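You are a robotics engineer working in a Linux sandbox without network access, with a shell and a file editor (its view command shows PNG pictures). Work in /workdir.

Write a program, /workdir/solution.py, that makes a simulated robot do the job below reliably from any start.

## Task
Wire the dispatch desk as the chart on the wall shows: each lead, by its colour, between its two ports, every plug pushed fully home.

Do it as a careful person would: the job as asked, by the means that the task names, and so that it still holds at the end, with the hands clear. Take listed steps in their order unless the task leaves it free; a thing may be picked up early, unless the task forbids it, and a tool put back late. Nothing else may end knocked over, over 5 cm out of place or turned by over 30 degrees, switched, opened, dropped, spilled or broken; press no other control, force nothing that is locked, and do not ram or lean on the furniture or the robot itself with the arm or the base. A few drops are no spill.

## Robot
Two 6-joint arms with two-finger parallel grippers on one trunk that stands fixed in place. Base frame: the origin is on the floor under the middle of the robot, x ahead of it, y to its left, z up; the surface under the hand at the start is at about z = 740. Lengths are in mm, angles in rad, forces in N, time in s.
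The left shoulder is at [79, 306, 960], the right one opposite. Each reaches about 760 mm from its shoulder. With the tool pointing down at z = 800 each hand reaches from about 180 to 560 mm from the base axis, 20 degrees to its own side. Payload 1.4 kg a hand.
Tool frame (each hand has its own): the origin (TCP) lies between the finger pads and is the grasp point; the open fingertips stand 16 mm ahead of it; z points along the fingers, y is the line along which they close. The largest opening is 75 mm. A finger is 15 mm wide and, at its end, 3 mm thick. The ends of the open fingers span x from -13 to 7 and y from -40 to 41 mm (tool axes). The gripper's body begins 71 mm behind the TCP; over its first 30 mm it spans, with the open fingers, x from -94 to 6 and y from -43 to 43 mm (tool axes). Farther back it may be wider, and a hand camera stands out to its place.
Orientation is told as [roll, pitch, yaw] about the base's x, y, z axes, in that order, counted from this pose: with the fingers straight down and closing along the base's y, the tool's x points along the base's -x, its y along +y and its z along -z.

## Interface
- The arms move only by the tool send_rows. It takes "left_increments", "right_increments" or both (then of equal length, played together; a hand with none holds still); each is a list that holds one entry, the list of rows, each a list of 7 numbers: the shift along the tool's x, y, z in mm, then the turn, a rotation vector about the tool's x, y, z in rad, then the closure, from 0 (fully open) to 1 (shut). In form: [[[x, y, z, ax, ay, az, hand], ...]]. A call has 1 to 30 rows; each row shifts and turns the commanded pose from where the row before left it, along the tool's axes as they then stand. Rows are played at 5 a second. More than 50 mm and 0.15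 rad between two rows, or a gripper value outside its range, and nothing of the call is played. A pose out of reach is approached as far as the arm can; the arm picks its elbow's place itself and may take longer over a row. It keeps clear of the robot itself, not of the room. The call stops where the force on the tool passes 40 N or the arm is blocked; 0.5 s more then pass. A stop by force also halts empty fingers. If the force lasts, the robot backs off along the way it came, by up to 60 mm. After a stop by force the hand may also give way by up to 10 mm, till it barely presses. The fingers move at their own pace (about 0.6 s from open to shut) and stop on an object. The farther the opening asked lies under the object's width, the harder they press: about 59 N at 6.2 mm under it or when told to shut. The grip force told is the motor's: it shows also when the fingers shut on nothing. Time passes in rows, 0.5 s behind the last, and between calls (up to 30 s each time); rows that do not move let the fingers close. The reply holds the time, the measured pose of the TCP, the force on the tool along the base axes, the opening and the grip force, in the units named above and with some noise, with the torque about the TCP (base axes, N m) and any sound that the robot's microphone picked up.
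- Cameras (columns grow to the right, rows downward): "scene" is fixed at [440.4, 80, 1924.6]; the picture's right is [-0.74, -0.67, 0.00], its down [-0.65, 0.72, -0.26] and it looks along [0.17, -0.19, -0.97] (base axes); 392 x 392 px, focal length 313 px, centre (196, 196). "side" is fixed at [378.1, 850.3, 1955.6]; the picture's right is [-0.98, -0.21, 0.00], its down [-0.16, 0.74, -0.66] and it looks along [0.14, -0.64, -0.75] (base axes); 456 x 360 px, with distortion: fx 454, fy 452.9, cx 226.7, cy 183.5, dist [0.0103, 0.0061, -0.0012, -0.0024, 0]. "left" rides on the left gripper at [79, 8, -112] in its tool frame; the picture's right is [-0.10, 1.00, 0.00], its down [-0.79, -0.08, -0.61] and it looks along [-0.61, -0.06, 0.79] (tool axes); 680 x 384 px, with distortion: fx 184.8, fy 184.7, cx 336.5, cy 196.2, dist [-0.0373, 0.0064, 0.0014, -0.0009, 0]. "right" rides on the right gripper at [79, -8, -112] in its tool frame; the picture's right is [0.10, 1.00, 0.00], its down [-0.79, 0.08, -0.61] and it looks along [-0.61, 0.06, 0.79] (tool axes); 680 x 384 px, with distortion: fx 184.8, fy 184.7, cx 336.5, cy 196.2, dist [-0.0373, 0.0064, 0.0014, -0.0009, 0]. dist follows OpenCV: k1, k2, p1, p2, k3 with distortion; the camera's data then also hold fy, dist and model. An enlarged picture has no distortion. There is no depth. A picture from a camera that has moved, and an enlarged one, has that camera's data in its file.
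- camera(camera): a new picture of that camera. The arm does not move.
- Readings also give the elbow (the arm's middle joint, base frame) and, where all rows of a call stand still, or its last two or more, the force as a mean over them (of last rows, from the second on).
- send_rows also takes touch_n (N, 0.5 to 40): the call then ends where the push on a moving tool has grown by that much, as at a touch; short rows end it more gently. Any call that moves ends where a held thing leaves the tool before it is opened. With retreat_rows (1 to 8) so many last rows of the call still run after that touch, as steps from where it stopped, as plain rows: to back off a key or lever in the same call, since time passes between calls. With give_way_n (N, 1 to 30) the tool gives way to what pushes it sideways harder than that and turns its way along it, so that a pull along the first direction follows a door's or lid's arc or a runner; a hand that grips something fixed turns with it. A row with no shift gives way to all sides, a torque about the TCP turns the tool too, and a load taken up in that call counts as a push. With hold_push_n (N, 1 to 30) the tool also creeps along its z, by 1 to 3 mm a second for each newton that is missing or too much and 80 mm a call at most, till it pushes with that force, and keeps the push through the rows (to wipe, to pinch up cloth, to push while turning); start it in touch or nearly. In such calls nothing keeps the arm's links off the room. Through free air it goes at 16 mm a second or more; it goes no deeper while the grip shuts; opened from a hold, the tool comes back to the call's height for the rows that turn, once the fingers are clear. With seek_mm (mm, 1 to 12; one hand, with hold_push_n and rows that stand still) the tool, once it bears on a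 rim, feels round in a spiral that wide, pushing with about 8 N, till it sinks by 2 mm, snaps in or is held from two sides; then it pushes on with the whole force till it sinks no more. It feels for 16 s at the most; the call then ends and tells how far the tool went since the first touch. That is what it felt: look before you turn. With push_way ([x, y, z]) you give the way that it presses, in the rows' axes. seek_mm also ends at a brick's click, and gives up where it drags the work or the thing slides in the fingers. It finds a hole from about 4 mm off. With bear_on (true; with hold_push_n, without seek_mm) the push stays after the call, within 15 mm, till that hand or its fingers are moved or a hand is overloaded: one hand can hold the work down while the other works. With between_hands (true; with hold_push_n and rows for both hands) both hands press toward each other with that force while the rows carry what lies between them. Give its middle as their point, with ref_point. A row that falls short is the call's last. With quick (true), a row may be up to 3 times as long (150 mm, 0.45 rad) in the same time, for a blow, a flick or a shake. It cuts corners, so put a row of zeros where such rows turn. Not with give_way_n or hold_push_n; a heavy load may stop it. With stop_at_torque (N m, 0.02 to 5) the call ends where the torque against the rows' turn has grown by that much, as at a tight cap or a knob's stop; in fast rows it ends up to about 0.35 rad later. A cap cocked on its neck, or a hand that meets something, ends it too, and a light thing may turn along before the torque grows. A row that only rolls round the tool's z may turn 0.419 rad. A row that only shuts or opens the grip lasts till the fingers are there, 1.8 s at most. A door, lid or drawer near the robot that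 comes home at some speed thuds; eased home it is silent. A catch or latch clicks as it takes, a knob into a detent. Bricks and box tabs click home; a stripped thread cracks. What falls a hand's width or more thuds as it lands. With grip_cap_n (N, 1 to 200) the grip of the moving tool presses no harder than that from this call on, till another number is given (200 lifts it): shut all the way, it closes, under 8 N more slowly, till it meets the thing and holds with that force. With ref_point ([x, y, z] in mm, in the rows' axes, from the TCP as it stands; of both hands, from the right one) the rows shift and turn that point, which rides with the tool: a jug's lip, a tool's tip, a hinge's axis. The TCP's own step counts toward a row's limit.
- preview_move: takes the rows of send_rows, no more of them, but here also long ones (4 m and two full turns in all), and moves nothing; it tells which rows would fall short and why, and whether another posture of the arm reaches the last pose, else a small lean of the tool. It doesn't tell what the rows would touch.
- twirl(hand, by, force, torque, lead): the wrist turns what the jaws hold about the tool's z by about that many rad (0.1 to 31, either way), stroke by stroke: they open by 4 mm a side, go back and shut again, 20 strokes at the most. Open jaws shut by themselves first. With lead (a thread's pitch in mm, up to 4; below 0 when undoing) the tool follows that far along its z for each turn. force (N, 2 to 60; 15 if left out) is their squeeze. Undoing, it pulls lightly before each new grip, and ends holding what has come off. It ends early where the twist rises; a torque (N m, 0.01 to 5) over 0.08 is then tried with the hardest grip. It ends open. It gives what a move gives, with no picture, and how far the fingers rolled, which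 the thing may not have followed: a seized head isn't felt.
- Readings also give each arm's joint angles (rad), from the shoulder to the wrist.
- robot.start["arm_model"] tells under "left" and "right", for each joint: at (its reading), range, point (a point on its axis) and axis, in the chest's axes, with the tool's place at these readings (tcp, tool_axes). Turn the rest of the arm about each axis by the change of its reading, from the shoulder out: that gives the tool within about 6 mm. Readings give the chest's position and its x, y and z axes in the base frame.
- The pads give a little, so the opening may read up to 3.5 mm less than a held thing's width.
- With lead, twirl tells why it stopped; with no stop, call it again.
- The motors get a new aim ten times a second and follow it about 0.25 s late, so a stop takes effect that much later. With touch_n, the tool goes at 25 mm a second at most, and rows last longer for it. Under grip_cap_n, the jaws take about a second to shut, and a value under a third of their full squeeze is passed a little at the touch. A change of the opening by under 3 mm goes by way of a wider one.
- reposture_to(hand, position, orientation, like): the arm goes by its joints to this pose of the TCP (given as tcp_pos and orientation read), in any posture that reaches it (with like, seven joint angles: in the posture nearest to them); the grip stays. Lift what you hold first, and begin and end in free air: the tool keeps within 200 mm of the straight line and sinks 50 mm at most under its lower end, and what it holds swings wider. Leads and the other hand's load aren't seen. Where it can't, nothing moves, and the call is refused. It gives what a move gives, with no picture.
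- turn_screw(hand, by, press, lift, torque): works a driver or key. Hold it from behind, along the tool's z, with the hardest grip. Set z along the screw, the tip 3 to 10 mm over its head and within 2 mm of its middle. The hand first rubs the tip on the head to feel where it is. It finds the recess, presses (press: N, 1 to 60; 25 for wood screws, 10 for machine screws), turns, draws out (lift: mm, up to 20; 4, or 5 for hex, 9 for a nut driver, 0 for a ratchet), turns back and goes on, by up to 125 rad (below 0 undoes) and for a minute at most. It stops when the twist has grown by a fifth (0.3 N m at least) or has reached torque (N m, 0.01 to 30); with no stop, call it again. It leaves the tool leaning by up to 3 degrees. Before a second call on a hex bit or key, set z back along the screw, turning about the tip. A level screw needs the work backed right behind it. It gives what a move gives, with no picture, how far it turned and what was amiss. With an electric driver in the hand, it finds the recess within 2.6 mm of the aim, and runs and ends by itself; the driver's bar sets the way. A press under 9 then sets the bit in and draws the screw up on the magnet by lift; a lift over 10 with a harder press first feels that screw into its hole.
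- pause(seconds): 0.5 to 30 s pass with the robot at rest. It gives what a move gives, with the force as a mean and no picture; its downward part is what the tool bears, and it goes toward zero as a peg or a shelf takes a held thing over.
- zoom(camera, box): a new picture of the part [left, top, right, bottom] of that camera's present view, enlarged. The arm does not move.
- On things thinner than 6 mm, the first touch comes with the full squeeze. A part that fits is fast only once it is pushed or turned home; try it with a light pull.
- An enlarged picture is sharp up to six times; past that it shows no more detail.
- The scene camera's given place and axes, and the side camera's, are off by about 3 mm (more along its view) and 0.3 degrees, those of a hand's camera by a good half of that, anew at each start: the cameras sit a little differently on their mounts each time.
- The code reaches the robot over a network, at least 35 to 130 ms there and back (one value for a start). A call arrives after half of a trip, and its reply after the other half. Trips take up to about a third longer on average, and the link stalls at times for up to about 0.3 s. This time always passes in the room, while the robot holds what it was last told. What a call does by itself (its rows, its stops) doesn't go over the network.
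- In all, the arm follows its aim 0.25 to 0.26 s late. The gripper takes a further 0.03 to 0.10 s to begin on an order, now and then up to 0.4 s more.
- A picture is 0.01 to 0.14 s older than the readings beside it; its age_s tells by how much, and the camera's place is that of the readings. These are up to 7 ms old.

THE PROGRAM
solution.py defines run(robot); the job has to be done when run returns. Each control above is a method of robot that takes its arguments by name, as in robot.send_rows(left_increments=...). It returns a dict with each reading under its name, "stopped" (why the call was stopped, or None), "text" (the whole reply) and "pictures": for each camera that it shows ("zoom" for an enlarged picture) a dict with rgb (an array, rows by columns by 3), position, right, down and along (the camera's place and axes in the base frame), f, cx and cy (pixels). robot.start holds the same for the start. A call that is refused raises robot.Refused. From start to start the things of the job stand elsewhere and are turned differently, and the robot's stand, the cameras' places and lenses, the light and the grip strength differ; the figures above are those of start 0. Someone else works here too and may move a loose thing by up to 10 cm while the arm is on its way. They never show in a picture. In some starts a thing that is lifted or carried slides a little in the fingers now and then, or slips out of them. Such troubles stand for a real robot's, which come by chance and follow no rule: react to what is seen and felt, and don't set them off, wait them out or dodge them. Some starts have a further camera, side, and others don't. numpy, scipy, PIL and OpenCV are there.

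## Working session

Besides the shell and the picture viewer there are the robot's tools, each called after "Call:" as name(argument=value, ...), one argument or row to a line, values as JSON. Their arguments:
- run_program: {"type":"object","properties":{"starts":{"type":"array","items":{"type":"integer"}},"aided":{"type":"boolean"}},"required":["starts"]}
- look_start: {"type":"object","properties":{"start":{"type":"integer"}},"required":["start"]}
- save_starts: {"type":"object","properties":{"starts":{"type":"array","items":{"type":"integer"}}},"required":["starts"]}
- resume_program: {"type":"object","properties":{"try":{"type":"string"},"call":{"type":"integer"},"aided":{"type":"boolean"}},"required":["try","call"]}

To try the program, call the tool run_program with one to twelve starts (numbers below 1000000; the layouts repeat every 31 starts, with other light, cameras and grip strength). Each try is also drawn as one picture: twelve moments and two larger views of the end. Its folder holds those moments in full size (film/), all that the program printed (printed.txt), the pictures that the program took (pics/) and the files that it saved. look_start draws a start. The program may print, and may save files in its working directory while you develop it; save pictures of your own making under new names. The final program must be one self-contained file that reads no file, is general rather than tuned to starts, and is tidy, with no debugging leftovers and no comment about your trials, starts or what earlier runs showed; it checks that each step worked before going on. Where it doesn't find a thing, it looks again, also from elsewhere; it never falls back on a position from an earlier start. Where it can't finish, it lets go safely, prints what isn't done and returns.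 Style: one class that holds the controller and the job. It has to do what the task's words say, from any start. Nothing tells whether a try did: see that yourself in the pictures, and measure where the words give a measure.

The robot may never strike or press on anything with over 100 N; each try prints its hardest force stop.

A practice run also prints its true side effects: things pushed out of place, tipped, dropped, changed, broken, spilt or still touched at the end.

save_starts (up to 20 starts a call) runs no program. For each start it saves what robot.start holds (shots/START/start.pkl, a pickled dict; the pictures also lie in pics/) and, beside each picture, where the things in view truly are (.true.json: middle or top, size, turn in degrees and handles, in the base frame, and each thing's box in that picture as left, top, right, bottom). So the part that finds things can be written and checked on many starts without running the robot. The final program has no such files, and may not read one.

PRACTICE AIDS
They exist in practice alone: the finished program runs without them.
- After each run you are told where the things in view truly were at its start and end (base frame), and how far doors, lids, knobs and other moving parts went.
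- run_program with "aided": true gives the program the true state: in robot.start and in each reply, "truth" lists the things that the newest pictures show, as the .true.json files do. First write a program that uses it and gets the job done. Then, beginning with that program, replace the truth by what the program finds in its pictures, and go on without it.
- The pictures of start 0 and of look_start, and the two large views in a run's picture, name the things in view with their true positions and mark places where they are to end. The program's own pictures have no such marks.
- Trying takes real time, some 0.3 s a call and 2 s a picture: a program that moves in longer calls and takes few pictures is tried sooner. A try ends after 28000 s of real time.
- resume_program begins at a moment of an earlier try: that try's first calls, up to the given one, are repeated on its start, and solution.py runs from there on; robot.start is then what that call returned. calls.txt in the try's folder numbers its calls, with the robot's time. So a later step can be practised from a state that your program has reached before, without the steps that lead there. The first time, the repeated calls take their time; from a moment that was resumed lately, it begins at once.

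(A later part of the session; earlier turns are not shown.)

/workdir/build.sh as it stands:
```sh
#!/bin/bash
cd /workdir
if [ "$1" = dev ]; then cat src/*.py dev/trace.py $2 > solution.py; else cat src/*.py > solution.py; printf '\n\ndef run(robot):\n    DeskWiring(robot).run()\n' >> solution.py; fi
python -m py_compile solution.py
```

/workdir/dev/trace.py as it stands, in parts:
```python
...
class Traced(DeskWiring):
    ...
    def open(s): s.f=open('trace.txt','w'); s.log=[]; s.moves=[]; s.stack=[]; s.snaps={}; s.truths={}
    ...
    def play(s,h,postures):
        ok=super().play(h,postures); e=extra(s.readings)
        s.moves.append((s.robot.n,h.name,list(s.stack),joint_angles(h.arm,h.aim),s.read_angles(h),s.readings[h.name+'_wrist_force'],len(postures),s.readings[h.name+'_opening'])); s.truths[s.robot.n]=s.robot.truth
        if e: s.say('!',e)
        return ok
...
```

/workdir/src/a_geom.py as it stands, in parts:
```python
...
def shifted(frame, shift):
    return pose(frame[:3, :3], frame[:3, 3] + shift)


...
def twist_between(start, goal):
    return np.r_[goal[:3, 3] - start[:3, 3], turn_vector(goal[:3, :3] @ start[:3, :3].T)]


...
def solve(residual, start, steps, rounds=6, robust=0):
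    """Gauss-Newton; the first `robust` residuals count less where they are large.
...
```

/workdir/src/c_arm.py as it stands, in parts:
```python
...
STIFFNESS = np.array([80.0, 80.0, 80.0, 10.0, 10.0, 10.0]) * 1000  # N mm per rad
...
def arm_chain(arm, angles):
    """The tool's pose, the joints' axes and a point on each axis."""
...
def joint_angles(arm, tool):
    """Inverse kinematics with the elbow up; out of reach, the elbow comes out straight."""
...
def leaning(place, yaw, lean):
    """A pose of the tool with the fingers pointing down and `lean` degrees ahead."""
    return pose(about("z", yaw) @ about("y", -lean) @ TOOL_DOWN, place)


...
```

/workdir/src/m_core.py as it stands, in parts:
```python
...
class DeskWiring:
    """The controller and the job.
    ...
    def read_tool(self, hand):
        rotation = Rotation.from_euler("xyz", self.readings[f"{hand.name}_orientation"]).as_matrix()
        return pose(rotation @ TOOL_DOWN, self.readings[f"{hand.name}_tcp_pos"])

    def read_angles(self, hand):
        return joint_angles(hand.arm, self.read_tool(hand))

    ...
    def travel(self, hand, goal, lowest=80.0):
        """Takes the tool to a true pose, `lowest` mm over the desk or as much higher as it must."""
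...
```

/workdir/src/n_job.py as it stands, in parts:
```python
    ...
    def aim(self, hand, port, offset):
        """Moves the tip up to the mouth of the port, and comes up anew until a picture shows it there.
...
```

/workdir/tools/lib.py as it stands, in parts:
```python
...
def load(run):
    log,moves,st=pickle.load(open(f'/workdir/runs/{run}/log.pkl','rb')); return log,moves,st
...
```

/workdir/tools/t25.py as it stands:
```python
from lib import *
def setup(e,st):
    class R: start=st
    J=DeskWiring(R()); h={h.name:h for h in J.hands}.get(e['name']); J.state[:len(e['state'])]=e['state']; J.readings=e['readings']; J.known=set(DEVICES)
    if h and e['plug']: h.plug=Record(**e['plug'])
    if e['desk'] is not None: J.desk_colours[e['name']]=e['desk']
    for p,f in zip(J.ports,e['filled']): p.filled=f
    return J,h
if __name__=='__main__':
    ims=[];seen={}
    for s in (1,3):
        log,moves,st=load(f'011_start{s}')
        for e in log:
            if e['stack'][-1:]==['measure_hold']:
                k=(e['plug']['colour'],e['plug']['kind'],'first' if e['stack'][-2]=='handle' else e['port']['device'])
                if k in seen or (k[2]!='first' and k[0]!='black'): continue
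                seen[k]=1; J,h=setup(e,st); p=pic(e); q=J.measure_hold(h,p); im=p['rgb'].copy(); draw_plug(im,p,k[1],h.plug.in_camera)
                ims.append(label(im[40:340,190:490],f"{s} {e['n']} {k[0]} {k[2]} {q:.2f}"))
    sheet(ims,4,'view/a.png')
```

```bash
cd /workdir && cat > tools/jm.py <<'E'
# joint moves: jm.py RUN a b
from t25 import *
np.set_printoptions(precision=1,suppress=True,linewidth=200)
log,moves,st=load(sys.argv[1]); a,b=map(int,sys.argv[2:4]); prev=None
TR=pickle.load(open(f'runs/{sys.argv[1]}/truths.pkl','rb'))
f=lambda v:' '.join(f'{x:4.0f}' for x in v)
for n,hn,stack,qa,q,F,k,op in moves:
    if a<=n<=b and prev is not None:
        e=[e for e in log if e['n']<=n][-1]
        T=[t for t in TR[n] or [] if t['name']==e['port']['colour']+' plug']
        t=min(T,key=lambda t:np.linalg.norm(t['centre']-e['tool'][:3,3]))['centre'] if T else ''
        print(n,stack[-2][:4],stack[-1][:4],k,'| dcmd',f((qa-prev[0])*1000),'| dq',f((q-prev[1])*1000),'| T',f((qa-q)*1000),t)
    prev=qa,q
E
python tools/jm.py 016_start5 218 262
```

```text
218 desc stee 2 | dcmd    1    1    2   -1    1   -3 | dq    3   -1    0   -1    2    1 | T   -2   14    8    2   -2   -5 [378.0, -186.0, 745.0]
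219 desc stee 2 | dcmd   -2    2    2   -0   -0   -3 | dq   -3    1   -0    1   -2   -2 | T   -1   15   10    1   -1   -6 [378.0, -186.0, 745.0]
220 desc stee 2 | dcmd    1    1    2   -1    1   -2 | dq    1   -0    3   -5    3   -1 | T   -1   16   10    6   -3   -7 [378.0, -186.0, 745.0]
221 take grip 4 | dcmd    0    0    0    0    0    0 | dq    1   -0   -0    1    4    0 | T   -1   16   10    5   -7   -7 [378.0, -186.0, 745.0]
222 hand take 6 | dcmd    1 -107  -37  112    6    7 | dq   -3  -85  -21  117   -3   -0 | T    3   -6   -6   -0    2    1 [375.0, -184.0, 784.0]
224 brin trav 14 | dcmd  -48 -120  127  247 -792 -1158 | dq  -44 -117  115  248 -786 -1154 | T   -1   -9    5   -1   -4   -4 [397.0, -88.0, 798.0]
226 brin stee 5 | dcmd   -4  155 -252   90   -6  -11 | dq   -1  137 -241   87   -3  -11 | T   -4    9   -5    2   -7   -4 [418.0, -121.0, 797.0]
227 aim stee 5 | dcmd   17   46  -42   -4    4   19 | dq    9   44  -42    2   -1   10 | T    3   11   -5   -5   -3    5 [423.0, -124.0, 788.0]
228 aim stee 4 | dcmd   18   22  -28   -5    9   22 | dq   19   24  -30   -4    3   20 | T    3    8   -3   -6    3    6 [434.0, -122.0, 784.0]
229 aim stee 2 | dcmd    4    8  -14    2    8    6 | dq    6    3   -2  -12   11   15 | T    1   13  -15    8   -0   -3 [437.0, -123.0, 784.0]
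231 aim stee 3 | dcmd  -10  -12    6   32   -7  -34 | dq   -5    3  -11   33   -1  -26 | T   -3   -1    2    8   -5  -11 [434.0, -120.0, 783.0]
232 aim stee 3 | dcmd    7    6  -12    1    0    5 | dq    3    2  -15   19   -2   -4 | T    1    3    6  -11   -4   -2 [434.0, -120.0, 785.0]
233 aim stee 3 | dcmd    8   12   -8  -16    3   13 | dq    6    9   -9  -13    0   11 | T    3    5    6  -15   -1    1 [438.0, -122.0, 784.0]
234 aim stee 2 | dcmd    4    6   -5   -3    4    5 | dq    4    9  -11   -0   -1    3 | T    3    2   12  -17    5    3 [441.0, -121.0, 783.0]
235 aim stee 2 | dcmd    1   -1    3   -1    7    2 | dq    1   -2   17  -19   11    8 | T    2    2   -2    1    1   -3 [440.0, -121.0, 779.0]
236 aim stee 2 | dcmd   -0    2  -18   20   -4   -5 | dq   -1    2  -20   27   -1   -5 | T    4    1    0   -6   -2   -3 [440.0, -121.0, 782.0]
237 aim stee 2 | dcmd    2   -0    3   -8   -2    0 | dq    2   -0    0   -3   -2    0 | T    3    1    3  -11   -3   -3 [440.0, -121.0, 783.0]
239 hand feed 4 | dcmd    6   23  -34    9   -5   -1 | dq    6   10  -27    2   -2   -2 | T    4   14   -4   -4   -6   -2 [447.0, -124.0, 786.0]
240 hand feed 3 | dcmd    5    7  -13    2    3    5 | dq    1   10  -11    8    2    1 | T    8   11   -6   -9   -5    3 [447.0, -124.0, 783.0]
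241 push pres 1 | dcmd   18  -11  -19  -45  -64   -3 | dq    4   -1   -5    6   -3    2 | T   22    2  -21  -60  -65   -2 [447.0, -124.0, 784.0]
242 push pres 1 | dcmd   21   15    7  -11  -10    6 | dq    1    2    3   -3   -2    7 | T   43   15  -17  -67  -73   -2 [447.0, -124.0, 784.0]
243 push pres 1 | dcmd   18   17   16  -20  -12    2 | dq    8   10    4  -18   -5    3 | T   52   23   -5  -68  -79   -3 [451.0, -121.0, 780.0]
244 push pres 2 | dcmd  -47  -26    7   69   96   12 | dq   -4   -7    8   -8    9   11 | T   10    4   -6    9    7   -2 [451.0, -121.0, 780.0]
245 back pres 1 | dcmd  -19   -2  -17   30   12   -7 | dq   -6    8  -19   20    3   -5 | T   -3   -6   -4   18   17   -4 [451.0, -121.0, 780.0]
246 back pres 1 | dcmd  -15   -1  -10   21    9   -8 | dq   -1    4   -9    9    4   -3 | T  -18  -12   -6   31   21   -9 [451.0, -121.0, 780.0]
247 back pres 1 | dcmd  -11   -3   -5   12   11   -2 | dq   -2   -4    4   -2   -1   -7 | T  -27  -10  -15   45   34   -4 [451.0, -121.0, 780.0]
248 back pres 1 | dcmd  -10   -6   -4   16   11   -1 | dq  -36  -13  -14   59   37    0 | T   -0   -4   -5    2    7   -5 [423.0, -135.0, 786.0]
249 hand back 3 | dcmd  -17  -79  157  -67  -69  -55 | dq  -16  -82  164  -69  -58  -54 | T   -1   -0  -11    3   -4   -5 [414.0, -117.0, 786.0]
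251 brin trav 5 | dcmd   -3 -168  272 -114  -14    4 | dq   -2 -156  249 -102  -11    0 | T   -2  -12   12   -8   -6   -1 [397.0, -89.0, 798.0]
253 brin stee 5 | dcmd   -2  143 -228   62    3   15 | dq   -2  124 -212   52   -1   14 | T   -3    7   -4    1   -2   -1 [418.0, -121.0, 797.0]
254 aim stee 5 | dcmd   19   46  -46    2   11   22 | dq   11   34  -24  -11    6   22 | T    5   19  -26   14    3   -1 [424.0, -121.0, 788.0]
255 aim stee 4 | dcmd   19   33  -54   18   10   11 | dq   19   39  -67   26    6    8 | T    5   13  -13    6    7    1 [434.0, -123.0, 785.0]
256 aim stee 2 | dcmd    5    3    1   -7    6    8 | dq    8    1   -0   -8   16   10 | T    2   14  -13    6   -3   -1 [437.0, -123.0, 784.0]
258 aim stee 4 | dcmd  -16  -19   32    2  -23  -27 | dq  -10   -4   26   -0  -18  -17 | T   -5   -1   -7    8   -8  -11 [432.0, -117.0, 778.0]
259 aim stee 3 | dcmd    5    6  -25    6   -0    3 | dq    4    1  -21   10   -8   -5 | T   -4    4  -11    4   -1   -3 [435.0, -120.0, 784.0]
260 aim stee 2 | dcmd    5   12  -16   -2   10   13 | dq   -2    0   -2   -8    3    9 | T    3   15  -25    9    6    0 [436.0, -122.0, 785.0]
261 aim stee 3 | dcmd    8   14  -17    5    7    5 | dq    4   19  -38   15   10    0 | T    7   10   -5   -1    4    5 [440.0, -126.0, 786.0]
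262 aim stee 3 | dcmd    5   -3   17   -8   -2    6 | dq    7    1   15   -7    1    6 | T    5    6   -2   -2    1    5 [440.0, -122.0, 781.0]
```

```bash
cd /workdir && cat > tools/t46.py <<'E'
from t25 import *
np.set_printoptions(precision=1,suppress=True,linewidth=200)
log,moves,st=load('016_start5')
for e in log:
    if 220<=e['n']<=300 and e['name']=='left':
        J,_=setup(e,st); h=J.hands[0]; q=J.read_angles(h); r=np.array(e['readings']['left_joint angles'])[[0,1,3,4,5,6]]
        print(e['n'],np.round(q*1000),np.round(r*1000),np.round((q-r*[1,1,1,1,1,1])*1000),np.round((q+r)*1000)[4:])
E
python tools/t46.py; cat tools/t25.py | head -20; ls runs/016_start5; sed -n 228,240p runs/016_start5/calls.txt | cut -c1-300
```

```text
223 [-966.  888. 1115.  431.  231.  325.] [ 965.  887. 1358.  188. 1339. -325.] [-1931.     1.  -243.   243. -1108.   650.] [1570.   -0.]
225 [-1010.   772.  1230.   679.  -554.  -829.] [1009.  770. 1475.  435. 2124.  826.] [-2019.     2.  -245.   244. -2678. -1655.] [1570.   -3.]
230 [-977.  980.  915.  753. -545. -794.] [ 977.  979. 1154.  515. 2115.  796.] [-1954.     1.  -239.   238. -2660. -1590.] [1570.    2.]
238 [-968. 1003.  866.  797. -541. -807.] [ 967. 1002. 1107.  559. 2110.  808.] [-1935.     1.  -241.   238. -2651. -1615.] [1569.    1.]
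250 [-1013.   938.   966.   799.  -559.  -856.] [1012.  937. 1208.  559. 2129.  855.] [-2025.     1.  -242.   240. -2688. -1711.] [1570.   -1.]
252 [-1014.   782.  1214.   697.  -571.  -856.] [1014.  782. 1456.  456. 2143.  855.] [-2028.    -0.  -242.   241. -2714. -1711.] [1572.   -1.]
257 [-978.  980.  911.  757. -544. -800.] [ 977.  977. 1154.  515. 2115.  799.] [-1955.     3.  -243.   242. -2659. -1599.] [1571.   -1.]
265 [-974.  997.  897.  760. -557. -804.] [ 974.  997. 1136.  522. 2128.  805.] [-1948.    -0.  -239.   238. -2685. -1609.] [1571.    1.]
273 [-976. 1002.  871.  785. -562. -814.] [ 976. 1002. 1112.  545. 2135.  815.] [-1952.     0.  -241.   240. -2697. -1629.] [1573.    1.]
281 [-977. 1004.  884.  772. -564. -818.] [ 977. 1004. 1124.  532. 2136.  819.] [-1954.    -0.  -240.   240. -2700. -1637.] [1572.    1.]
292 [-1022.   934.   978.   777.  -577.  -860.] [1023.  934. 1220.  536. 2149.  860.] [-2045.     0.  -242.   241. -2726. -1720.] [1572.    0.]
294 [-1021.   771.  1231.   690.  -578.  -860.] [1021.  770. 1473.  449. 2149.  860.] [-2042.     1.  -242.   241. -2727. -1720.] [1571.   -0.]
299 [-980.  979.  924.  740. -556. -801.] [ 981.  979. 1162.  503. 2128.  803.] [-1961.     0.  -238.   237. -2684. -1604.] [1572.    2.]
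from lib import *
def setup(e,st):
    class R: start=st
    J=DeskWiring(R()); h={h.name:h for h in J.hands}.get(e['name']); J.state[:len(e['state'])]=e['state']; J.readings=e['readings']; J.known=set(DEVICES)
    if h and e['plug']: h.plug=Record(**e['plug'])
    if e['desk'] is not None: J.desk_colours[e['name']]=e['desk']
    for p,f in zip(J.ports,e['filled']): p.filled=f
    return J,h
if __name__=='__main__':
    ims=[];seen={}
    for s in (1,3):
        log,moves,st=load(f'011_start{s}')
        for e in log:
            if e['stack'][-1:]==['measure_hold']:
                k=(e['plug']['colour'],e['plug']['kind'],'first' if e['stack'][-2]=='handle' else e['port']['device'])
                if k in seen or (k[2]!='first' and k[0]!='black'): continue
                seen[k]=1; J,h=setup(e,st); p=pic(e); q=J.measure_hold(h,p); im=p['rgb'].copy(); draw_plug(im,p,k[1],h.plug.in_camera)
                ims.append(label(im[40:340,190:490],f"{s} {e['n']} {k[0]} {k[2]} {q:.2f}"))
    sheet(ims,4,'view/a.png')
calls.txt
film
film.png
log.pkl
pics
printed.txt
snaps.pkl
solution.py
trace.txt
truths.pkl
228 362.9 s send_rows
229 363.8 s send_rows
230 363.9 s zoom
231 366.0 s send_rows
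232 367.2 s send_rows
233 368.3 s send_rows
234 369.3 s send_rows
235 370.2 s send_rows
236 371.3 s send_rows
237 372.2 s send_rows
238 372.3 s zoom
239 373.9 s send_rows
240 375.0 s send_rows
```

```bash
cd /workdir && cat > tools/cm.py <<'E'
# cartesian moves: cm.py RUN a b
from t25 import *
np.set_printoptions(precision=1,suppress=True,linewidth=200)
log,moves,st=load(sys.argv[1]); a,b=map(int,sys.argv[2:4]); prev=None
J,_=setup(log[0],st)
f=lambda v:' '.join(f'{x:5.1f}' for x in v[:3])+' '+' '.join(f'{1000*x:4.0f}' for x in v[3:])
for n,hn,stack,qa,q,F,k,op in moves:
    h=J.hands[hn=='right']; A,T=arm_chain(h.arm,qa)[0],arm_chain(h.arm,q)[0]
    if a<=n<=b and prev is not None:
        print(n,stack[-2][:4],stack[-1][:4],k,'| dcmd',f(twist_between(prev[0],A)),'| dq',f(twist_between(prev[1],T)),'| T',f(twist_between(T,A)),F)
    prev=A,T
E
python tools/cm.py 016_start5 226 240;python tools/cm.py 016_start5 253 283
```

```text
226 brin stee 5 | dcmd  19.1 -33.2  -6.7  -10   -8    7 | dq  19.8 -32.5  -0.8  -20  -11    8 | T  -0.9  -0.6  -2.8    5   -2    3 [-0.5, -1.0, -1.3]
227 aim stee 5 | dcmd  10.5   0.3 -10.8   10    2    1 | dq   7.4  -1.3  -9.8   10    1    3 | T   2.2   0.9  -3.7    6   -1    1 [-0.8, 2.0, -0.4]
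228 aim stee 4 | dcmd  10.3   1.4  -2.9    1   -0   -2 | dq  11.1   2.2  -3.5    4   -3    2 | T   1.4   0.1  -3.2    2    2   -3 [-1.8, 1.6, 0.4]
229 aim stee 2 | dcmd   2.3  -1.1  -0.3   -3    3   -4 | dq   2.8  -0.8  -0.6   -4    1  -11 | T   1.0  -0.2  -2.9    3    4    4 [-0.7, 0.7, 0.6]
231 aim stee 3 | dcmd  -7.4   1.7   2.1    3   11   19 | dq  -4.6   0.8  -0.5    4   14   15 | T  -1.9   0.7  -0.3    2    1    8 [-0.1, -1.2, -0.3]
232 aim stee 3 | dcmd   4.3   0.6   0.5   -1   -3    3 | dq   1.5   0.9   2.5    2    2    7 | T   1.0   0.4  -2.3   -1   -4    4 [-0.6, 1.3, 0.5]
233 aim stee 3 | dcmd   5.3  -0.4  -2.7   -3   -5   -4 | dq   4.6  -0.8  -1.2   -3   -7   -3 | T   1.7   0.9  -3.8   -1   -2    3 [-1.5, 1.3, -0.1]
234 aim stee 2 | dcmd   1.8   0.3  -1.8   -0    2   -1 | dq   2.9   0.3  -1.6    1   -2    2 | T   0.6   0.9  -3.9   -3    2   -1 [-1.5, 1.8, 0.1]
235 aim stee 2 | dcmd  -0.7  -0.1  -0.3   -2    5   -4 | dq  -1.2   0.2  -3.8   -3    6  -10 | T   1.1   0.6  -0.4   -1    1    4 [0.8, -1.0, -0.3]
236 aim stee 2 | dcmd   0.8  -0.4   3.5    2   -1    6 | dq  -0.5  -0.4   3.3    5    4    3 | T   2.4   0.6  -0.2   -4   -4    7 [-1.5, 3.7, -0.8]
237 aim stee 2 | dcmd   1.5  -0.0   0.1   -3   -5    2 | dq   1.6   0.5   0.4   -2   -3    3 | T   2.3   0.1  -0.5   -6   -6    7 [-0.4, 0.6, -0.2]
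239 hand feed 4 | dcmd   5.9  -0.6  -2.1    1   -5   10 | dq   6.0  -2.5   3.2  -12  -10    9 | T   2.2   2.0  -5.8    7   -1    8 [-1.0, 0.4, 0.5]
240 hand feed 3 | dcmd   3.0  -0.0  -0.1   -1   -0   -1 | dq   0.2   0.2  -2.7    5    5   -0 | T   5.0   1.8  -3.2    1   -6    8 [-1.8, 1.3, 0.3]
253 brin stee 5 | dcmd  19.0 -32.7  -6.6  -11  -11  -14 | dq  19.5 -32.0  -0.7  -21  -21  -12 | T  -0.9  -0.5  -2.7    5    1   -1 [-0.2, 1.5, -0.1]
254 aim stee 5 | dcmd  10.7   0.5 -10.2   10    8   -2 | dq   6.8   0.2  -9.8   11    3   -8 | T   3.0  -0.3  -3.1    4    6    5 [-2.2, 5.6, -0.6]
255 aim stee 4 | dcmd  11.1   0.1  -2.4   -0    5    6 | dq  12.3  -0.6  -1.9    2    3   10 | T   1.7   0.4  -3.6    2    8    1 [-0.5, 1.8, 0.0]
256 aim stee 2 | dcmd   1.8   0.4  -1.3   -2    2   -4 | dq   2.2   0.1  -1.0   -7    8   -8 | T   1.4   0.8  -3.9    7    2    5 [0.9, -1.6, -0.4]
258 aim stee 4 | dcmd  -8.2   1.3   1.1    6   -8   15 | dq  -6.1   3.8  -5.3   16   -0   12 | T  -0.8  -1.7   2.5   -3   -6    7 [2.2, -3.1, -0.7]
259 aim stee 3 | dcmd   4.9  -2.7   4.5   -9   -8    3 | dq   4.7  -1.3   5.6   -8  -11   11 | T  -0.5  -3.1   1.3   -5   -3   -1 [0.3, -0.3, 0.1]
260 aim stee 2 | dcmd   2.8  -1.5  -1.8   -1    4   -9 | dq   0.1  -2.2   0.7   -2   -3  -10 | T   2.1  -2.4  -1.1   -4    4   -1 [-0.5, 0.9, -0.2]
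261 aim stee 3 | dcmd   3.7   0.7  -2.8    1    6    1 | dq   3.3  -4.0   0.2   -8    5   -1 | T   2.5   2.3  -4.1    5    5    1 [-3.3, 5.5, 0.9]
262 aim stee 3 | dcmd   0.9   4.6  -3.0    9    2    1 | dq   1.4   5.2  -4.5   11    5    2 | T   2.0   1.7  -2.6    4    2    1 [0.0, -1.5, 0.1]
263 aim stee 2 | dcmd  -0.1  -0.6   1.4   -2   -3   -1 | dq  -0.2  -0.2  -0.8   -0   -2    0 | T   2.1   1.4  -0.5    3    1   -1 [0.1, -0.4, 0.4]
264 aim stee 2 | dcmd   0.3  -0.4   2.1   -2   -1   -1 | dq   0.5   0.6  -0.2    1   -0   -1 | T   1.8   0.4   1.8    0   -0   -1 [-2.2, 3.5, -1.3]
266 aim stee 5 | dcmd -11.5  -0.4   5.2   -1   -2   13 | dq  -9.0   2.2   4.3   -1    4    4 | T  -0.6  -2.2   2.8    0   -6    8 [1.9, -2.4, -0.3]
267 aim stee 3 | dcmd   4.6  -2.7  -0.9    0   -6    7 | dq   4.7  -5.3   7.5   -7  -16   12 | T  -0.7   0.4  -5.6    8    4    3 [-0.4, 2.2, 0.0]
268 aim stee 4 | dcmd   2.5   2.5  -9.1    8   10   -5 | dq   0.9   2.3 -10.0   12    7   -3 | T   0.9   0.5  -4.7    3    7    1 [-0.6, 1.0, 0.3]
269 aim stee 2 | dcmd   2.6   0.1   0.7   -5    3   -3 | dq   1.1   0.4   0.3   -5    7   -2 | T   2.4   0.2  -4.3    3    3   -1 [-0.4, 2.2, -0.9]
270 aim stee 2 | dcmd   2.1  -0.3   0.2    0   -4   -2 | dq   1.9  -0.4  -0.2    1   -3   -7 | T   2.6   0.2  -3.9    3    2    4 [-1.1, 0.8, 0.3]
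271 aim stee 2 | dcmd   0.5  -0.0   0.4   -0   -1    5 | dq   0.8   0.9   0.1   -0   -2    1 | T   2.2  -0.7  -3.6    3    3    8 [-0.9, 1.8, 0.7]
272 aim stee 2 | dcmd  -0.2  -0.9   0.2   -0    2    4 | dq   0.3  -1.8   1.7   -1    2    3 | T   1.7   0.2  -5.0    3    3    9 [-0.4, 1.5, -0.5]
274 aim stee 5 | dcmd -12.4   0.8   1.6    1   -1    6 | dq -11.7   3.4  -7.5   11   10    9 | T   1.0  -2.4   4.0   -6   -8    6 [1.0, -1.0, 0.6]
275 aim stee 4 | dcmd   6.3  -2.6   7.2  -10  -11   -3 | dq   5.8  -4.6   9.6  -16  -16   -2 | T   1.5  -0.3   1.6   -1   -3    4 [-0.5, 0.0, -0.1]
276 aim stee 3 | dcmd   3.1   1.9  -3.2    6    5   -3 | dq   3.1   0.3   1.7   -0   -1    0 | T   1.5   1.3  -3.3    5    3    1 [-2.2, 2.1, -0.7]
277 aim stee 3 | dcmd   1.0   1.6  -5.0    6    7   -3 | dq   2.4   1.8  -2.5    2    5   -7 | T   0.1   1.1  -5.8    8    5    5 [-1.5, 0.1, -0.5]
278 aim stee 2 | dcmd  -0.8  -0.2  -2.7    4    2    3 | dq  -1.1  -0.3  -3.3    5    3    3 | T   0.4   1.2  -5.2    7    4    5 [2.8, -4.6, -0.9]
279 aim stee 2 | dcmd   0.6  -0.0   0.5   -1   -1    0 | dq   1.0   1.5  -1.6    2    2    3 | T   0.0  -0.3  -3.1    4    1    2 [2.9, -4.8, -0.2]
280 aim stee 2 | dcmd  -0.2  -1.5   2.1   -4   -3   -3 | dq  -0.5  -1.3  -0.4   -4   -3   -3 | T   0.3  -0.5  -0.6    4    1    2 [0.1, -1.6, 0.2]
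282 hand feed 3 | dcmd   5.7  -0.6   1.1    0   -3    6 | dq   4.9  -2.8   5.0   -7   -4    3 | T   1.0   1.7  -4.5   11    2    5 [-0.8, 1.3, -0.2]
283 hand feed 3 | dcmd   3.0   0.1  -0.3   -0   -0   -1 | dq   1.9  -0.2  -0.5    3    2    3 | T   2.2   1.9  -4.2    7    0    1 [-0.4, 1.9, 0.0]
```

```bash
cd /workdir && cat > tools/push.py <<'E'
import sys,re,numpy as np
for run in sys.argv[1:]:
    L=open(f'runs/{run}/trace.txt').read().split('\n'); cur=None
    vec=lambda s:np.array(re.findall(r'-?\d+\.?\d*',s),float)
    for l in L:
        if ' handle ' in l: what=' '.join(l.split()[3:5])+' '+l.split("('")[1][0]
        if ' aim ->' in l: aim=re.findall(r'\[([^\]]*)\]',l)[2]
        if ' feed ->' in l:
            g=re.findall(r'\[([^\]]*)\]',l); cur=[run[2:3]+run[9:],g[0].split()[0],what,'A',','.join(f'{x:.1f}' for x in vec(aim)),'F',','.join(f'{x:.1f}' for x in vec(g[1]))]
        elif ' press ->' in l and cur:
            g=re.findall(r'\[([^\]]*)\]',l)
            if 'F 0.0' not in l: cur.append('|'+','.join(f'{x:.0f}' for x in vec(g[1])))
        elif 'push_home ->' in l and cur: print(*cur,'OK' if 'True' in l else 'MISS'); cur=None
E
python tools/push.py 016_start4 016_start5 016_start6 016_start7
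```

```text
64 60 yellow power r A -3.4,0.5,1.0 F 1.1,-1.0,-1.9 |7,-2,1 |9,-3,-0 |10,-3,-1 |14,-4,-1 OK
64 103 yellow computer l A -4.0,0.1,0.5 F 2.3,0.5,0.2 |7,2,1 |9,3,-0 |11,4,-1 |15,4,-2 OK
64 160 black power r A -3.7,-0.2,-0.0 F 8.2,-1.3,0.7 |11,-2,-1 |14,-2,-2 |16,-3,-2 |20,-3,-4 OK
64 220 black computer l A -6.4,-0.4,2.2 F 1.9,0.4,-0.1 |6,1,2 |7,2,0 |8,3,-1 |13,4,-2 OK
64 305 white scale r A -11.0,-0.9,3.1 F 3.3,-0.3,-1.2 |5,0,0 |5,0,-0 |6,0,-0 |10,1,-0 OK
64 352 white computer r A -6.4,-0.8,2.8 F 8.6,-0.0,-4.8 |11,-0,-3 |11,-0,-4 |12,-1,-4 |13,-1,-4 |14,-1,-4 |14,-1,-5 |15,-1,-5 |16,-1,-5 MISS
64 489 red printer l A -4.4,0.2,2.0 F 2.1,0.3,-0.1 |5,1,1 |6,1,0 |7,2,0 |10,2,-0 |12,2,-0 OK
64 563 red power l A -5.1,-0.3,2.0 F 1.1,0.0,0.2 |4,0,2 |6,1,1 |7,2,0 |11,2,-0 OK
65 63 yellow power r A -3.0,0.3,2.1 F 0.9,-0.6,-1.3 |4,-1,2 |9,-2,0 |10,-3,-0 |14,-4,-1 OK
65 112 yellow computer l A -4.3,-0.2,1.5 F 1.6,0.3,-1.8 |6,2,1 |9,4,0 |11,4,-0 |16,5,-1 OK
65 183 green printer l A -5.2,-0.1,1.8 F 4.4,0.9,-2.0 |6,1,-0 |7,2,-1 |8,2,-1 |12,1,-1 OK
65 240 green computer l A -3.8,0.2,1.8 F 2.4,-1.8,2.2 |5,-0,4 |5,1,3 |10,4,-2 MISS
65 284 green computer l A -3.6,0.5,-0.7 F 3.3,-2.5,3.4 |5,-1,4 |6,0,4 |6,1,0 |6,2,-3 MISS
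65 310 green computer l A -3.4,-0.2,-0.1 F 3.6,0.4,-1.8 |7,2,-0 |8,3,-1 |10,4,-2 |14,5,-2 OK
65 345 black power r A -7.6,0.1,2.3 F 7.9,-0.5,-1.9 |12,-2,-0 |14,-3,-2 |15,-4,-3 |19,-4,-3 OK
65 380 black computer l A -6.3,0.7,2.7 F 3.5,0.2,-0.6 |8,2,1 |9,3,-0 |10,4,-2 |14,4,-2 OK
65 443 red printer l A -7.5,-0.0,2.9 F 6.8,0.1,-1.4 |8,0,0 |11,1,-0 |12,2,-0 |13,2,-1 |17,2,-1 OK
65 482 red power l A -3.0,0.3,1.0 F 3.9,-0.0,-0.5 |6,1,1 |8,2,1 |9,2,0 |10,2,-0 |14,2,-0 OK
65 554 white scale r A -3.5,0.7,2.0 F 4.4,1.7,-0.7 |6,1,1 |6,1,0 |8,0,0 |10,-0,0 |12,-0,-0 OK
65 598 white computer r A -3.6,-0.7,1.4 F 4.2,1.0,-0.3 |6,0,1 |9,-0,1 |10,-1,0 |14,-1,0 OK
66 81 green printer r A -4.4,0.4,1.6 F 6.4,-1.2,-2.6 |9,-3,-2 |10,-3,-3 |12,-4,-4 |15,-5,-4 OK
66 148 green computer r A -3.4,-0.1,1.3 F 5.2,0.3,-1.3 |7,-0,0 |9,-1,-0 |11,-2,-0 |15,-2,-0 OK
66 215 black computer r A -3.6,0.2,0.8 F 4.3,-0.5,-0.5 |6,-1,1 |8,-2,0 |10,-2,-0 |14,-2,-0 OK
66 312 black power r A -3.0,-0.5,0.5 F 1.2,-2.5,-4.4 |4,-4,-3 |4,-5,-4 |4,-6,-6 |4,-12,-19 MISS
66 330 black power r A -6.8,-1.1,2.3 F 2.1,-0.8,-0.6 |6,-2,0 |8,-3,-1 |9,-4,-1 |13,-4,-2 OK
66 370 yellow power r A -3.3,0.2,1.1 F 1.3,-1.2,0.3 |4,-2,2 |8,-3,1 |10,-4,0 |14,-5,-0 OK
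66 407 yellow computer l A -7.4,0.6,2.4 F 3.9,0.3,-0.3 |10,2,2 |12,3,-0 |15,3,-1 |18,4,-2 OK
66 446 red printer r A -3.8,0.0,1.8 F 2.4,-0.2,-0.7 |6,-1,1 |7,-3,-1 |8,-4,-2 |12,-4,-2 OK
66 537 green computer r A -4.4,0.3,0.7 F 1.9,-0.7,-1.9 |9,3,6 |9,3,5 |8,2,4 |8,2,3 |8,2,1 |8,3,-7 MISS
66 570 green computer r A -4.5,-0.2,1.3 F 5.2,-1.5,-2.2 |8,2,2 |8,1,2 |8,2,-1 |8,2,-5 MISS
66 601 green computer r A -4.0,-0.2,-2.0 F 2.5,-1.7,-2.2 |8,1,4 |8,1,4 |8,1,3 |8,1,2 |8,1,-4 |10,1,-8 MISS
67 62 yellow power r A -3.4,0.8,1.2 F 1.7,-0.4,0.4 |8,-2,1 |10,-2,0 |11,-3,-0 |16,-4,-1 OK
67 109 yellow computer l A -5.2,-0.1,1.7 F 1.6,-0.1,0.0 |6,0,1 |7,0,0 |8,1,0 |13,2,-0 OK
67 165 black power r A -3.9,0.3,1.8 F 2.1,-2.9,-4.2 |5,-4,-3 |6,-5,-5 |6,-5,-5 |6,-15,-26 MISS
67 191 black power r A -3.4,-0.4,1.5 F 2.2,-0.4,-0.6 |7,-1,1 |9,-2,-1 |11,-2,-2 |15,-3,-1 OK
67 243 black computer l A -3.7,-0.2,0.5 F 3.6,0.7,-0.8 |7,1,0 |9,1,-0 |10,2,-1 |15,2,-1 OK
67 350 green printer l A -7.6,1.0,2.6 F 3.2,-0.5,-1.7 |5,1,-0 |5,0,-1 |7,-1,-1 |10,-2,-1 OK
67 408 green computer l A -3.3,-0.3,1.1 F 4.5,-0.0,-1.2 |8,1,-0 |10,2,-1 |12,2,-2 |16,3,-2 OK
67 470 white scale r A -7.3,-0.4,2.1 F 4.5,-1.0,-1.3 |6,-1,-0 |7,-1,-0 |9,-1,-1 |12,-0,-0 OK
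67 507 white computer r A -8.7,-1.1,3.9 F 4.4,0.8,0.8 |6,1,2 |6,0,2 |9,-0,2 |13,-1,1 OK
67 571 red printer l A -3.6,0.4,1.5 F 6.4,0.4,-1.2 |8,1,-0 |10,1,-0 |11,1,-0 |15,1,-0 OK
```

```bash
cd /workdir && python tools/jm.py 016_start6 298 313; python tools/jm.py 016_start7 140 166
```

```text
298 brin stee 5 | dcmd   13  132 -176   41   10   14 | dq   14  136 -174   34   14   13 | T    4    1   -7    7    7    9 [418.0, 24.0, 790.0]
299 aim stee 5 | dcmd  -21   32  -30  -10  -11  -19 | dq  -17   30  -28   -6   -4  -14 | T    0    2   -9    3   -0    3 [426.0, 25.0, 785.0]
300 aim stee 4 | dcmd  -16   19  -24   -6  -14  -18 | dq  -14   18  -27   -0   -9  -15 | T   -2    3   -6   -3   -4    1 [434.0, 26.0, 784.0]
301 aim stee 2 | dcmd   -7    8   -7   -6   -7   -8 | dq   -9   10   -7   -8  -10   -6 | T   -1    1   -6   -1   -1   -1 [437.0, 26.0, 782.0]
303 aim stee 4 | dcmd   12  -24   36  -11    7    7 | dq    7   -7   21   -2    2    4 | T    5  -16    9  -10    4    2 [433.0, 21.0, 779.0]
304 aim stee 3 | dcmd   -6    1   -8  -10   -1   -9 | dq   -4   -2    2  -12    1   -1 | T    3  -13   -0   -8    2   -6 [435.0, 23.0, 780.0]
305 aim stee 3 | dcmd   -6    9  -19    4   -3  -11 | dq   -2    1  -14   -6   -1  -16 | T   -0   -4   -5    2    0   -1 [439.0, 27.0, 785.0]
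306 aim stee 3 | dcmd   -5   11  -10   12   -3    3 | dq   -4    2   -2    1   -0   -4 | T   -1    5  -13   13   -3    5 [441.0, 25.0, 785.0]
307 aim stee 2 | dcmd   -1   10  -10   12   -3    6 | dq   -3   14  -17   17   -7    9 | T   -0    1   -5    7    1    2 [442.0, 25.0, 781.0]
308 aim stee 2 | dcmd    1   -3    6   -5    4   -3 | dq    0    0    0    0    0    0 | T    1   -2    0    2    5   -1 [442.0, 25.0, 781.0]
309 aim stee 2 | dcmd    1   -2    5   -5    4   -4 | dq    1   -0    3   -1    5   -3 | T    0   -4    3   -2    4   -2 [442.0, 24.0, 781.0]
311 hand feed 3 | dcmd   -8   10  -14   -5   -6   -9 | dq   -6    7  -10   -2    1   -7 | T   -2   -0   -1   -5   -2   -4 [445.0, 24.0, 781.0]
312 hand feed 3 | dcmd   -5    6  -10    2   -3   -5 | dq   -4   13   -8    7   -7   -4 | T   -3   -7   -3  -10    1   -5 [445.0, 23.0, 776.0]
313 push pres 1 | dcmd  -18   -7    8  -95   50    4 | dq   -3   -6   19  -34    9   -2 | T  -17   -8  -15  -71   43    2 [447.0, 23.0, 776.0]
141 aim stee 4 | dcmd    8  -32   50  -14   -0    4 | dq    5   -6   27    2   -2   -1 | T    0  -17    2    1   -5   -0 [431.0, 119.0, 776.0]
142 aim stee 4 | dcmd   -8   -2  -14   -7   -3   -6 | dq   -4   -8   -8   -6   -6   -5 | T   -3  -11   -4   -0   -2   -1 [434.0, 124.0, 784.0]
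143 aim stee 3 | dcmd   -7   15  -22    3    1   -5 | dq   -6    1  -12   -3   -1   -6 | T   -4    3  -14    6    0    0 [438.0, 126.0, 788.0]
144 aim stee 3 | dcmd   -2   18  -16    9    2    1 | dq   -2   17  -18    5    3   -1 | T   -4    5  -13   11   -1    2 [440.0, 126.0, 784.0]
145 aim stee 2 | dcmd   -1    3   -2    5   -2    1 | dq   -2    8  -14   17   -1    1 | T   -3   -0    0   -2   -1    3 [440.0, 124.0, 782.0]
146 aim stee 2 | dcmd    1   -3    9  -10   -0   -0 | dq    0   -1    5   -4    0    0 | T   -2   -2    4   -8   -1    2 [440.0, 124.0, 782.0]
147 aim stee 2 | dcmd    0   -1    2   -4   -1   -1 | dq    1    0   15  -20    2    2 | T   -4   -3   -9    8   -4   -0 [440.0, 124.0, 778.0]
149 aim stee 5 | dcmd   17  -45   57   -9    8   14 | dq   13  -33   43    0    1   13 | T    0  -15    6   -1    2    1 [432.0, 121.0, 782.0]
150 aim stee 3 | dcmd   -7   12  -23    1    1   -9 | dq   -4    2  -13   -1    2   -3 | T   -2   -5   -4    1    2   -6 [434.0, 125.0, 786.0]
151 aim stee 3 | dcmd   -6   18  -23    4   -3  -11 | dq   -5    5  -10   -6   -2  -17 | T   -4    9  -17   11    1    0 [438.0, 126.0, 787.0]
152 aim stee 3 | dcmd   -3   18  -20   14   -1    4 | dq   -1   23  -33   21    2    2 | T   -5    3   -4    4   -1    2 [440.0, 126.0, 783.0]
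153 aim stee 2 | dcmd   -3   -4    9   -5   -3    2 | dq   -4    1    5    1   -1    5 | T   -5   -1    0   -2   -3   -0 [439.0, 124.0, 781.0]
154 aim stee 2 | dcmd    0   -3    2   -6   -2   -4 | dq   -1    2   -3   -2   -4   -1 | T   -3   -6    5   -5   -1   -4 [440.0, 124.0, 780.0]
155 aim stee 2 | dcmd    1   -3    2   -1    2   -3 | dq    2   -2    6   -8    5   -0 | T   -3   -8    0    1   -5   -6 [441.0, 124.0, 780.0]
157 aim stee 5 | dcmd   18  -46   68  -19    6   14 | dq   12  -42   70  -18   -0   11 | T    2  -12   -2    0    1   -3 [430.0, 120.0, 782.0]
158 aim stee 3 | dcmd   -5   20  -40    9    1   -7 | dq   -1    6  -39   12    3   -2 | T   -2    3   -3   -2   -1   -8 [435.0, 127.0, 791.0]
159 aim stee 4 | dcmd   -8   24  -17    3   -5   -9 | dq   -5   21  -12   -3   -0  -10 | T   -5    6   -8    4   -5   -7 [437.0, 126.0, 784.0]
160 aim stee 2 | dcmd   -5    7  -12    9   -5   -1 | dq   -7    9   -6   -0   -7   -4 | T   -3    5  -15   13   -3   -4 [439.0, 124.0, 780.0]
161 aim stee 2 | dcmd    1    0   -9    9    2    2 | dq    0    2   -8    7    0    1 | T   -3    4  -16   15   -1   -2 [440.0, 125.0, 781.0]
162 aim stee 2 | dcmd    0    1   -6    7    1    2 | dq   -0   -1   -3    3   -0   -0 | T   -2    5  -19   19    0    0 [440.0, 125.0, 782.0]
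164 hand feed 4 | dcmd   -8   17  -23   -1   -1   -8 | dq   -7   13  -23    4   -0   -7 | T   -4    9  -19   14   -0   -1 [445.0, 125.0, 782.0]
165 hand feed 2 | dcmd   -4   10  -19    7   -3   -5 | dq   -6   21  -26   24   -4   -4 | T   -2   -1  -12   -3    1   -2 [446.0, 121.0, 777.0]
166 push pres 1 | dcmd  -24  -27   52 -119   61    1 | dq   -2  -26   60  -66   10    1 | T  -24   -3  -21  -55   52   -2 [447.0, 122.0, 776.0]
```

```bash
cd /workdir && cat > tools/t47.py <<'E'
from t25 import *
np.set_printoptions(precision=1,suppress=True,linewidth=200)
log,moves,st=load(sys.argv[1]); a,b=map(int,sys.argv[2:4]); prev=None
J,_=setup(log[0],st)
f=lambda v:' '.join(f'{x:5.1f}' for x in v)
for n,hn,stack,qa,q,F,k,op in moves:
    if a<=n<=b:
        h=J.hands[hn=='right']; T,ax,pt=arm_chain(h.arm,q); Jac=np.vstack([np.cross(ax,T[:3,3]-pt).T,ax.T])
        w=np.linalg.solve(Jac.T,STIFFNESS*(qa-q))
        print(n,k,'T',f((qa-q)*1000),'|',f((Jac@(qa-q))[:3]),'| pred',f(-w[:3]),'| read',f(F))
E
python tools/t47.py 016_start7 141 165; grep -n "" runs/016_start7/calls.txt | sed -n 145,149p
```

```text
141 4 T   0.3 -17.2   2.0   1.4  -5.2  -0.1 |   0.4   2.4   8.2 | pred   4.3   6.8  -2.0 | read   2.7   3.7  -1.0
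142 4 T  -2.9 -11.4  -4.2  -0.4  -2.1  -1.3 |   2.9   1.7   7.4 | pred   0.3   1.4  -1.8 | read  -0.6  -0.7  -1.3
143 3 T  -3.7   3.1 -14.1   6.3   0.5   0.2 |   3.0   0.4   2.3 | pred  -7.0 -10.1  -1.3 | read  -1.9  -1.0  -0.3
144 3 T  -4.0   4.5 -12.7  10.6  -0.7   2.1 |   2.0  -0.8   0.7 | pred  -7.0 -10.0  -1.0 | read  -1.1  -1.3   0.0
145 2 T  -3.0  -0.1   0.0  -1.6  -1.0   2.8 |   1.4  -0.6   0.1 | pred  -0.3   0.4   0.0 | read   2.5   4.3  -0.7
146 2 T  -2.5  -2.2   4.5  -7.9  -1.2   2.3 |   1.4  -0.0   0.3 | pred   2.2   4.3   0.4 | read   0.8  -1.6   0.7
147 2 T  -3.7  -3.4  -8.8   7.9  -4.3  -0.0 |   1.9   0.3   3.8 | pred  -3.5  -4.6  -1.4 | read  -0.7  -0.6  -0.3
149 5 T   0.4 -15.1   5.6  -0.9   2.0   1.2 |   0.7   0.8   6.5 | pred   5.4   8.4  -1.3 | read   2.7   4.0  -0.5
150 3 T  -1.9  -4.8  -4.4   0.7   1.7  -5.5 |   2.1   0.4   3.9 | pred  -1.1  -1.1  -1.0 | read  -0.7   0.0  -0.7
151 3 T  -3.5   8.5 -16.7  11.3   1.3   0.2 |   2.3  -0.6  -0.1 | pred  -9.2 -13.7  -1.0 | read  -0.3  -2.0   0.9
152 3 T  -5.3   3.2  -4.1   4.4  -1.0   2.1 |   1.9  -2.0  -0.8 | pred  -3.2  -3.6  -0.1 | read  -1.5  -0.9  -0.4
153 2 T  -4.5  -1.3   0.0  -1.6  -3.1  -0.4 |   1.9  -0.9   0.6 | pred  -0.3   1.0  -0.1 | read   1.1   2.6   0.6
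154 2 T  -2.7  -6.4   5.1  -5.4  -0.8  -3.5 |   1.5  -0.5   2.2 | pred   3.3   6.1  -0.1 | read  -0.8  -1.3   0.4
155 2 T  -3.4  -7.9   0.5   0.8  -4.7  -5.8 |   1.5  -0.2   3.9 | pred   1.4   3.3  -0.9 | read   1.0   1.2  -0.3
157 5 T   2.2 -11.8  -1.7   0.2   1.4  -2.9 |   0.7   2.5   6.8 | pred   1.9   2.5  -1.6 | read   3.6   5.8  -1.1
158 3 T  -2.1   3.1  -3.3  -2.2  -0.6  -7.9 |   1.4  -0.3  -0.5 | pred  -2.3  -2.7   0.1 | read  -1.3  -0.6   1.0
159 4 T  -5.3   6.3  -8.4   3.8  -5.0  -6.9 |   2.0  -1.2  -1.3 | pred  -5.6  -7.1  -0.1 | read  -0.4  -1.0  -0.3
160 2 T  -3.3   5.0 -14.7  12.5  -2.8  -4.1 |   1.5  -0.5   0.9 | pred  -7.9 -11.4  -1.1 | read  -0.5  -0.8   0.2
161 2 T  -2.6   3.6 -15.7  15.4  -1.1  -2.3 |   1.3  -0.5   1.8 | pred  -8.0 -11.9  -1.5 | read  -0.5  -0.6   0.8
162 2 T  -2.0   5.4 -19.1  19.1   0.5   0.3 |   1.2  -0.4   1.7 | pred  -9.7 -15.1  -1.7 | read   0.4  -0.1   0.1
164 4 T  -3.6   9.2 -19.1  14.3  -0.3  -1.0 |   2.0  -0.7  -0.1 | pred -11.2 -16.4  -1.1 | read  -0.8  -0.7   0.5
165 2 T  -2.4  -1.5 -12.3  -3.0   1.2  -2.0 |   3.9   2.5   4.9 | pred  -5.5  -7.6  -1.2 | read  -6.1  -6.8  -0.1
145:145 249.4 s send_rows
146:146 250.4 s send_rows
147:147 251.4 s send_rows
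148:148 251.5 s zoom
149:149 253.3 s send_rows
```

```bash
cd /workdir && cat > dev/exp7.py <<'E'

def run(robot):
    J=DeskWiring(robot); h=J.hands[0]; out=[]
    J.travel(J.hands[1], leaning((235,-470,1000),-40,0))
    J.travel(h,leaning((400,-110,905),0,40),165)
    def go(tag,d,still=0,parts=1):
        qs=[joint_angles(h.arm,shifted(h.aim,np.array(d,float)*(k+1)/parts)) for k in range(parts)]
        J.play(h,qs+qs[-1:]*still); r=J.readings
        out.append((tag,h.aim.copy(),J.read_tool(h),r['left_joint angles'],r['left_wrist_force'],r['left_torque'],r['t']))
    for k in range(5): go('still',(0,0,0))
    for k in range(24): go('x.5',(.5,0,0))
    for k in range(3): go('still5',(0,0,0),4)
    for k in range(8): go('x-2',(-2,0,0),1)
    for k in range(8): go('x3',(3,0,0),1)
    for k in range(14): go('z.7',(0,0,.7))
    for k in range(20): go('z-.7',(0,0,-.7))
    pickle.dump((out,h.arm),open('exp.pkl','wb'))
E
./build.sh dev dev/exp7.py
```

```text
(no output)
```

Call:
run_program(
  starts=[5,7],
  aided=true,
)

```text
start 5: the program ran to its end; ended at 73 s after 84 calls; force stops 0; side effects: none; picture: runs/017_start5/film.png
truly, at the start (base frame, mm): white lead middle [254.0, -72.0, 743.0]; white plug middle [250.0, 74.0, 745.0], turned 2.0 degrees; white plug middle [250.0, -216.0, 745.0], turned 176.0 degrees; red lead middle [275.0, -124.0, 743.0]; red plug middle [291.0, 51.0, 746.0], turned -5.0 degrees; red plug middle [259.0, -298.0, 746.0], turned 170.0 degrees; yellow lead middle [326.0, -110.0, 743.0]; yellow plug middle [326.0, 38.0, 746.0], turned 0.0 degrees; yellow plug middle [326.0, -257.0, 746.0], turned -180.0 degrees; black lead middle [360.0, -112.0, 743.0]; black plug middle [357.0, 74.0, 746.0],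 turned 1.0 degrees; black plug middle [360.0, -298.0, 746.0], turned -179.0 degrees; green lead middle [398.0, -111.0, 742.0]; green plug middle [402.0, 138.0, 745.0], turned -1.0 degrees; green plug middle [395.0, -361.0, 745.0], turned 179.0 degrees; small computer middle [545.0, -100.0, 776.0], turned -90.0 degrees
truly, at the end (base frame, mm): white lead middle [254.0, -72.0, 743.0]; white plug middle [250.0, 74.0, 745.0], turned 2.0 degrees; white plug middle [250.0, -216.0, 745.0], turned 176.0 degrees; red lead middle [275.0, -124.0, 743.0]; red plug middle [291.0, 51.0, 746.0], turned -5.0 degrees; red plug middle [259.0, -298.0, 746.0], turned 170.0 degrees; yellow lead middle [326.0, -110.0, 743.0]; yellow plug middle [326.0, 38.0, 746.0], turned 0.0 degrees; yellow plug middle [326.0, -257.0, 746.0], turned -180.0 degrees; black lead middle [360.0, -112.0, 743.0]; black plug middle [357.0, 74.0, 746.0], turned 1.0 degrees; black plug middle [360.0, -298.0, 746.0], turned -179.0 degrees; green lead middle [398.0, -111.0, 742.0]; green plug middle [402.0, 138.0, 745.0], turned -1.0 degrees; green plug middle [395.0, -361.0, 745.0], turned 179.0 degrees; small computer middle [545.0, -100.0, 776.0], turned -90.0 degrees
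truly, parts that move: brown order box left front ear turns from 90 (shut) to 0 (open) degrees: -0 at the start, -0 to -0 on the way, -0 at the end

start 7: the program ran to its end; ended at 78 s after 84 calls; force stops 0; side effects: none; picture: runs/017_start7/film.png
truly, at the start (base frame, mm): white lead middle [244.0, 1.0, 743.0]; white plug middle [244.0, 146.0, 745.0], turned 0.0 degrees; white plug middle [244.0, -144.0, 745.0], turned -180.0 degrees; red lead middle [268.0, 45.0, 743.0]; red plug middle [258.0, 221.0, 746.0], turned 4.0 degrees; red plug middle [279.0, -130.0, 746.0], turned -176.0 degrees; yellow lead middle [326.0, -60.0, 743.0]; yellow plug middle [326.0, 87.0, 746.0], turned 0.0 degrees; yellow plug middle [326.0, -207.0, 746.0], turned 180.0 degrees; black lead middle [360.0, -40.0, 743.0]; black plug middle [361.0, 146.0, 746.0], turned -1.0 degrees; black plug middle [357.0, -226.0, 746.0], turned 179.0 degrees; green lead middle [395.0, -27.0, 742.0]; green plug middle [374.0, 222.0, 745.0], turned 5.0 degrees; green plug middle [417.0, -276.0, 745.0], turned -175.0 degrees; postal scale middle [550.0, -215.0, 780.0], turned -90.0 degrees
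truly, at the end (base frame, mm): white lead middle [244.0, 1.0, 743.0]; white plug middle [244.0, 146.0, 745.0], turned 0.0 degrees; white plug middle [244.0, -144.0, 745.0], turned -180.0 degrees; red lead middle [268.0, 45.0, 743.0]; red plug middle [258.0, 221.0, 746.0], turned 4.0 degrees; red plug middle [279.0, -130.0, 746.0], turned -176.0 degrees; yellow lead middle [326.0, -60.0, 743.0]; yellow plug middle [326.0, 87.0, 746.0], turned 0.0 degrees; yellow plug middle [326.0, -207.0, 746.0], turned 180.0 degrees; black lead middle [360.0, -40.0, 743.0]; black plug middle [361.0, 146.0, 746.0], turned -1.0 degrees; black plug middle [357.0, -226.0, 746.0], turned 179.0 degrees; green lead middle [395.0, -27.0, 742.0]; green plug middle [374.0, 222.0, 745.0], turned 5.0 degrees; green plug middle [417.0, -276.0, 745.0], turned -175.0 degrees; small computer middle [545.0, -50.0, 776.0], turned -90.0 degrees
truly, parts that move: brown order box left front ear turns from 90 (shut) to 0 (open) degrees: -0 at the start, -0 to -0 on the way, -0 at the end
```

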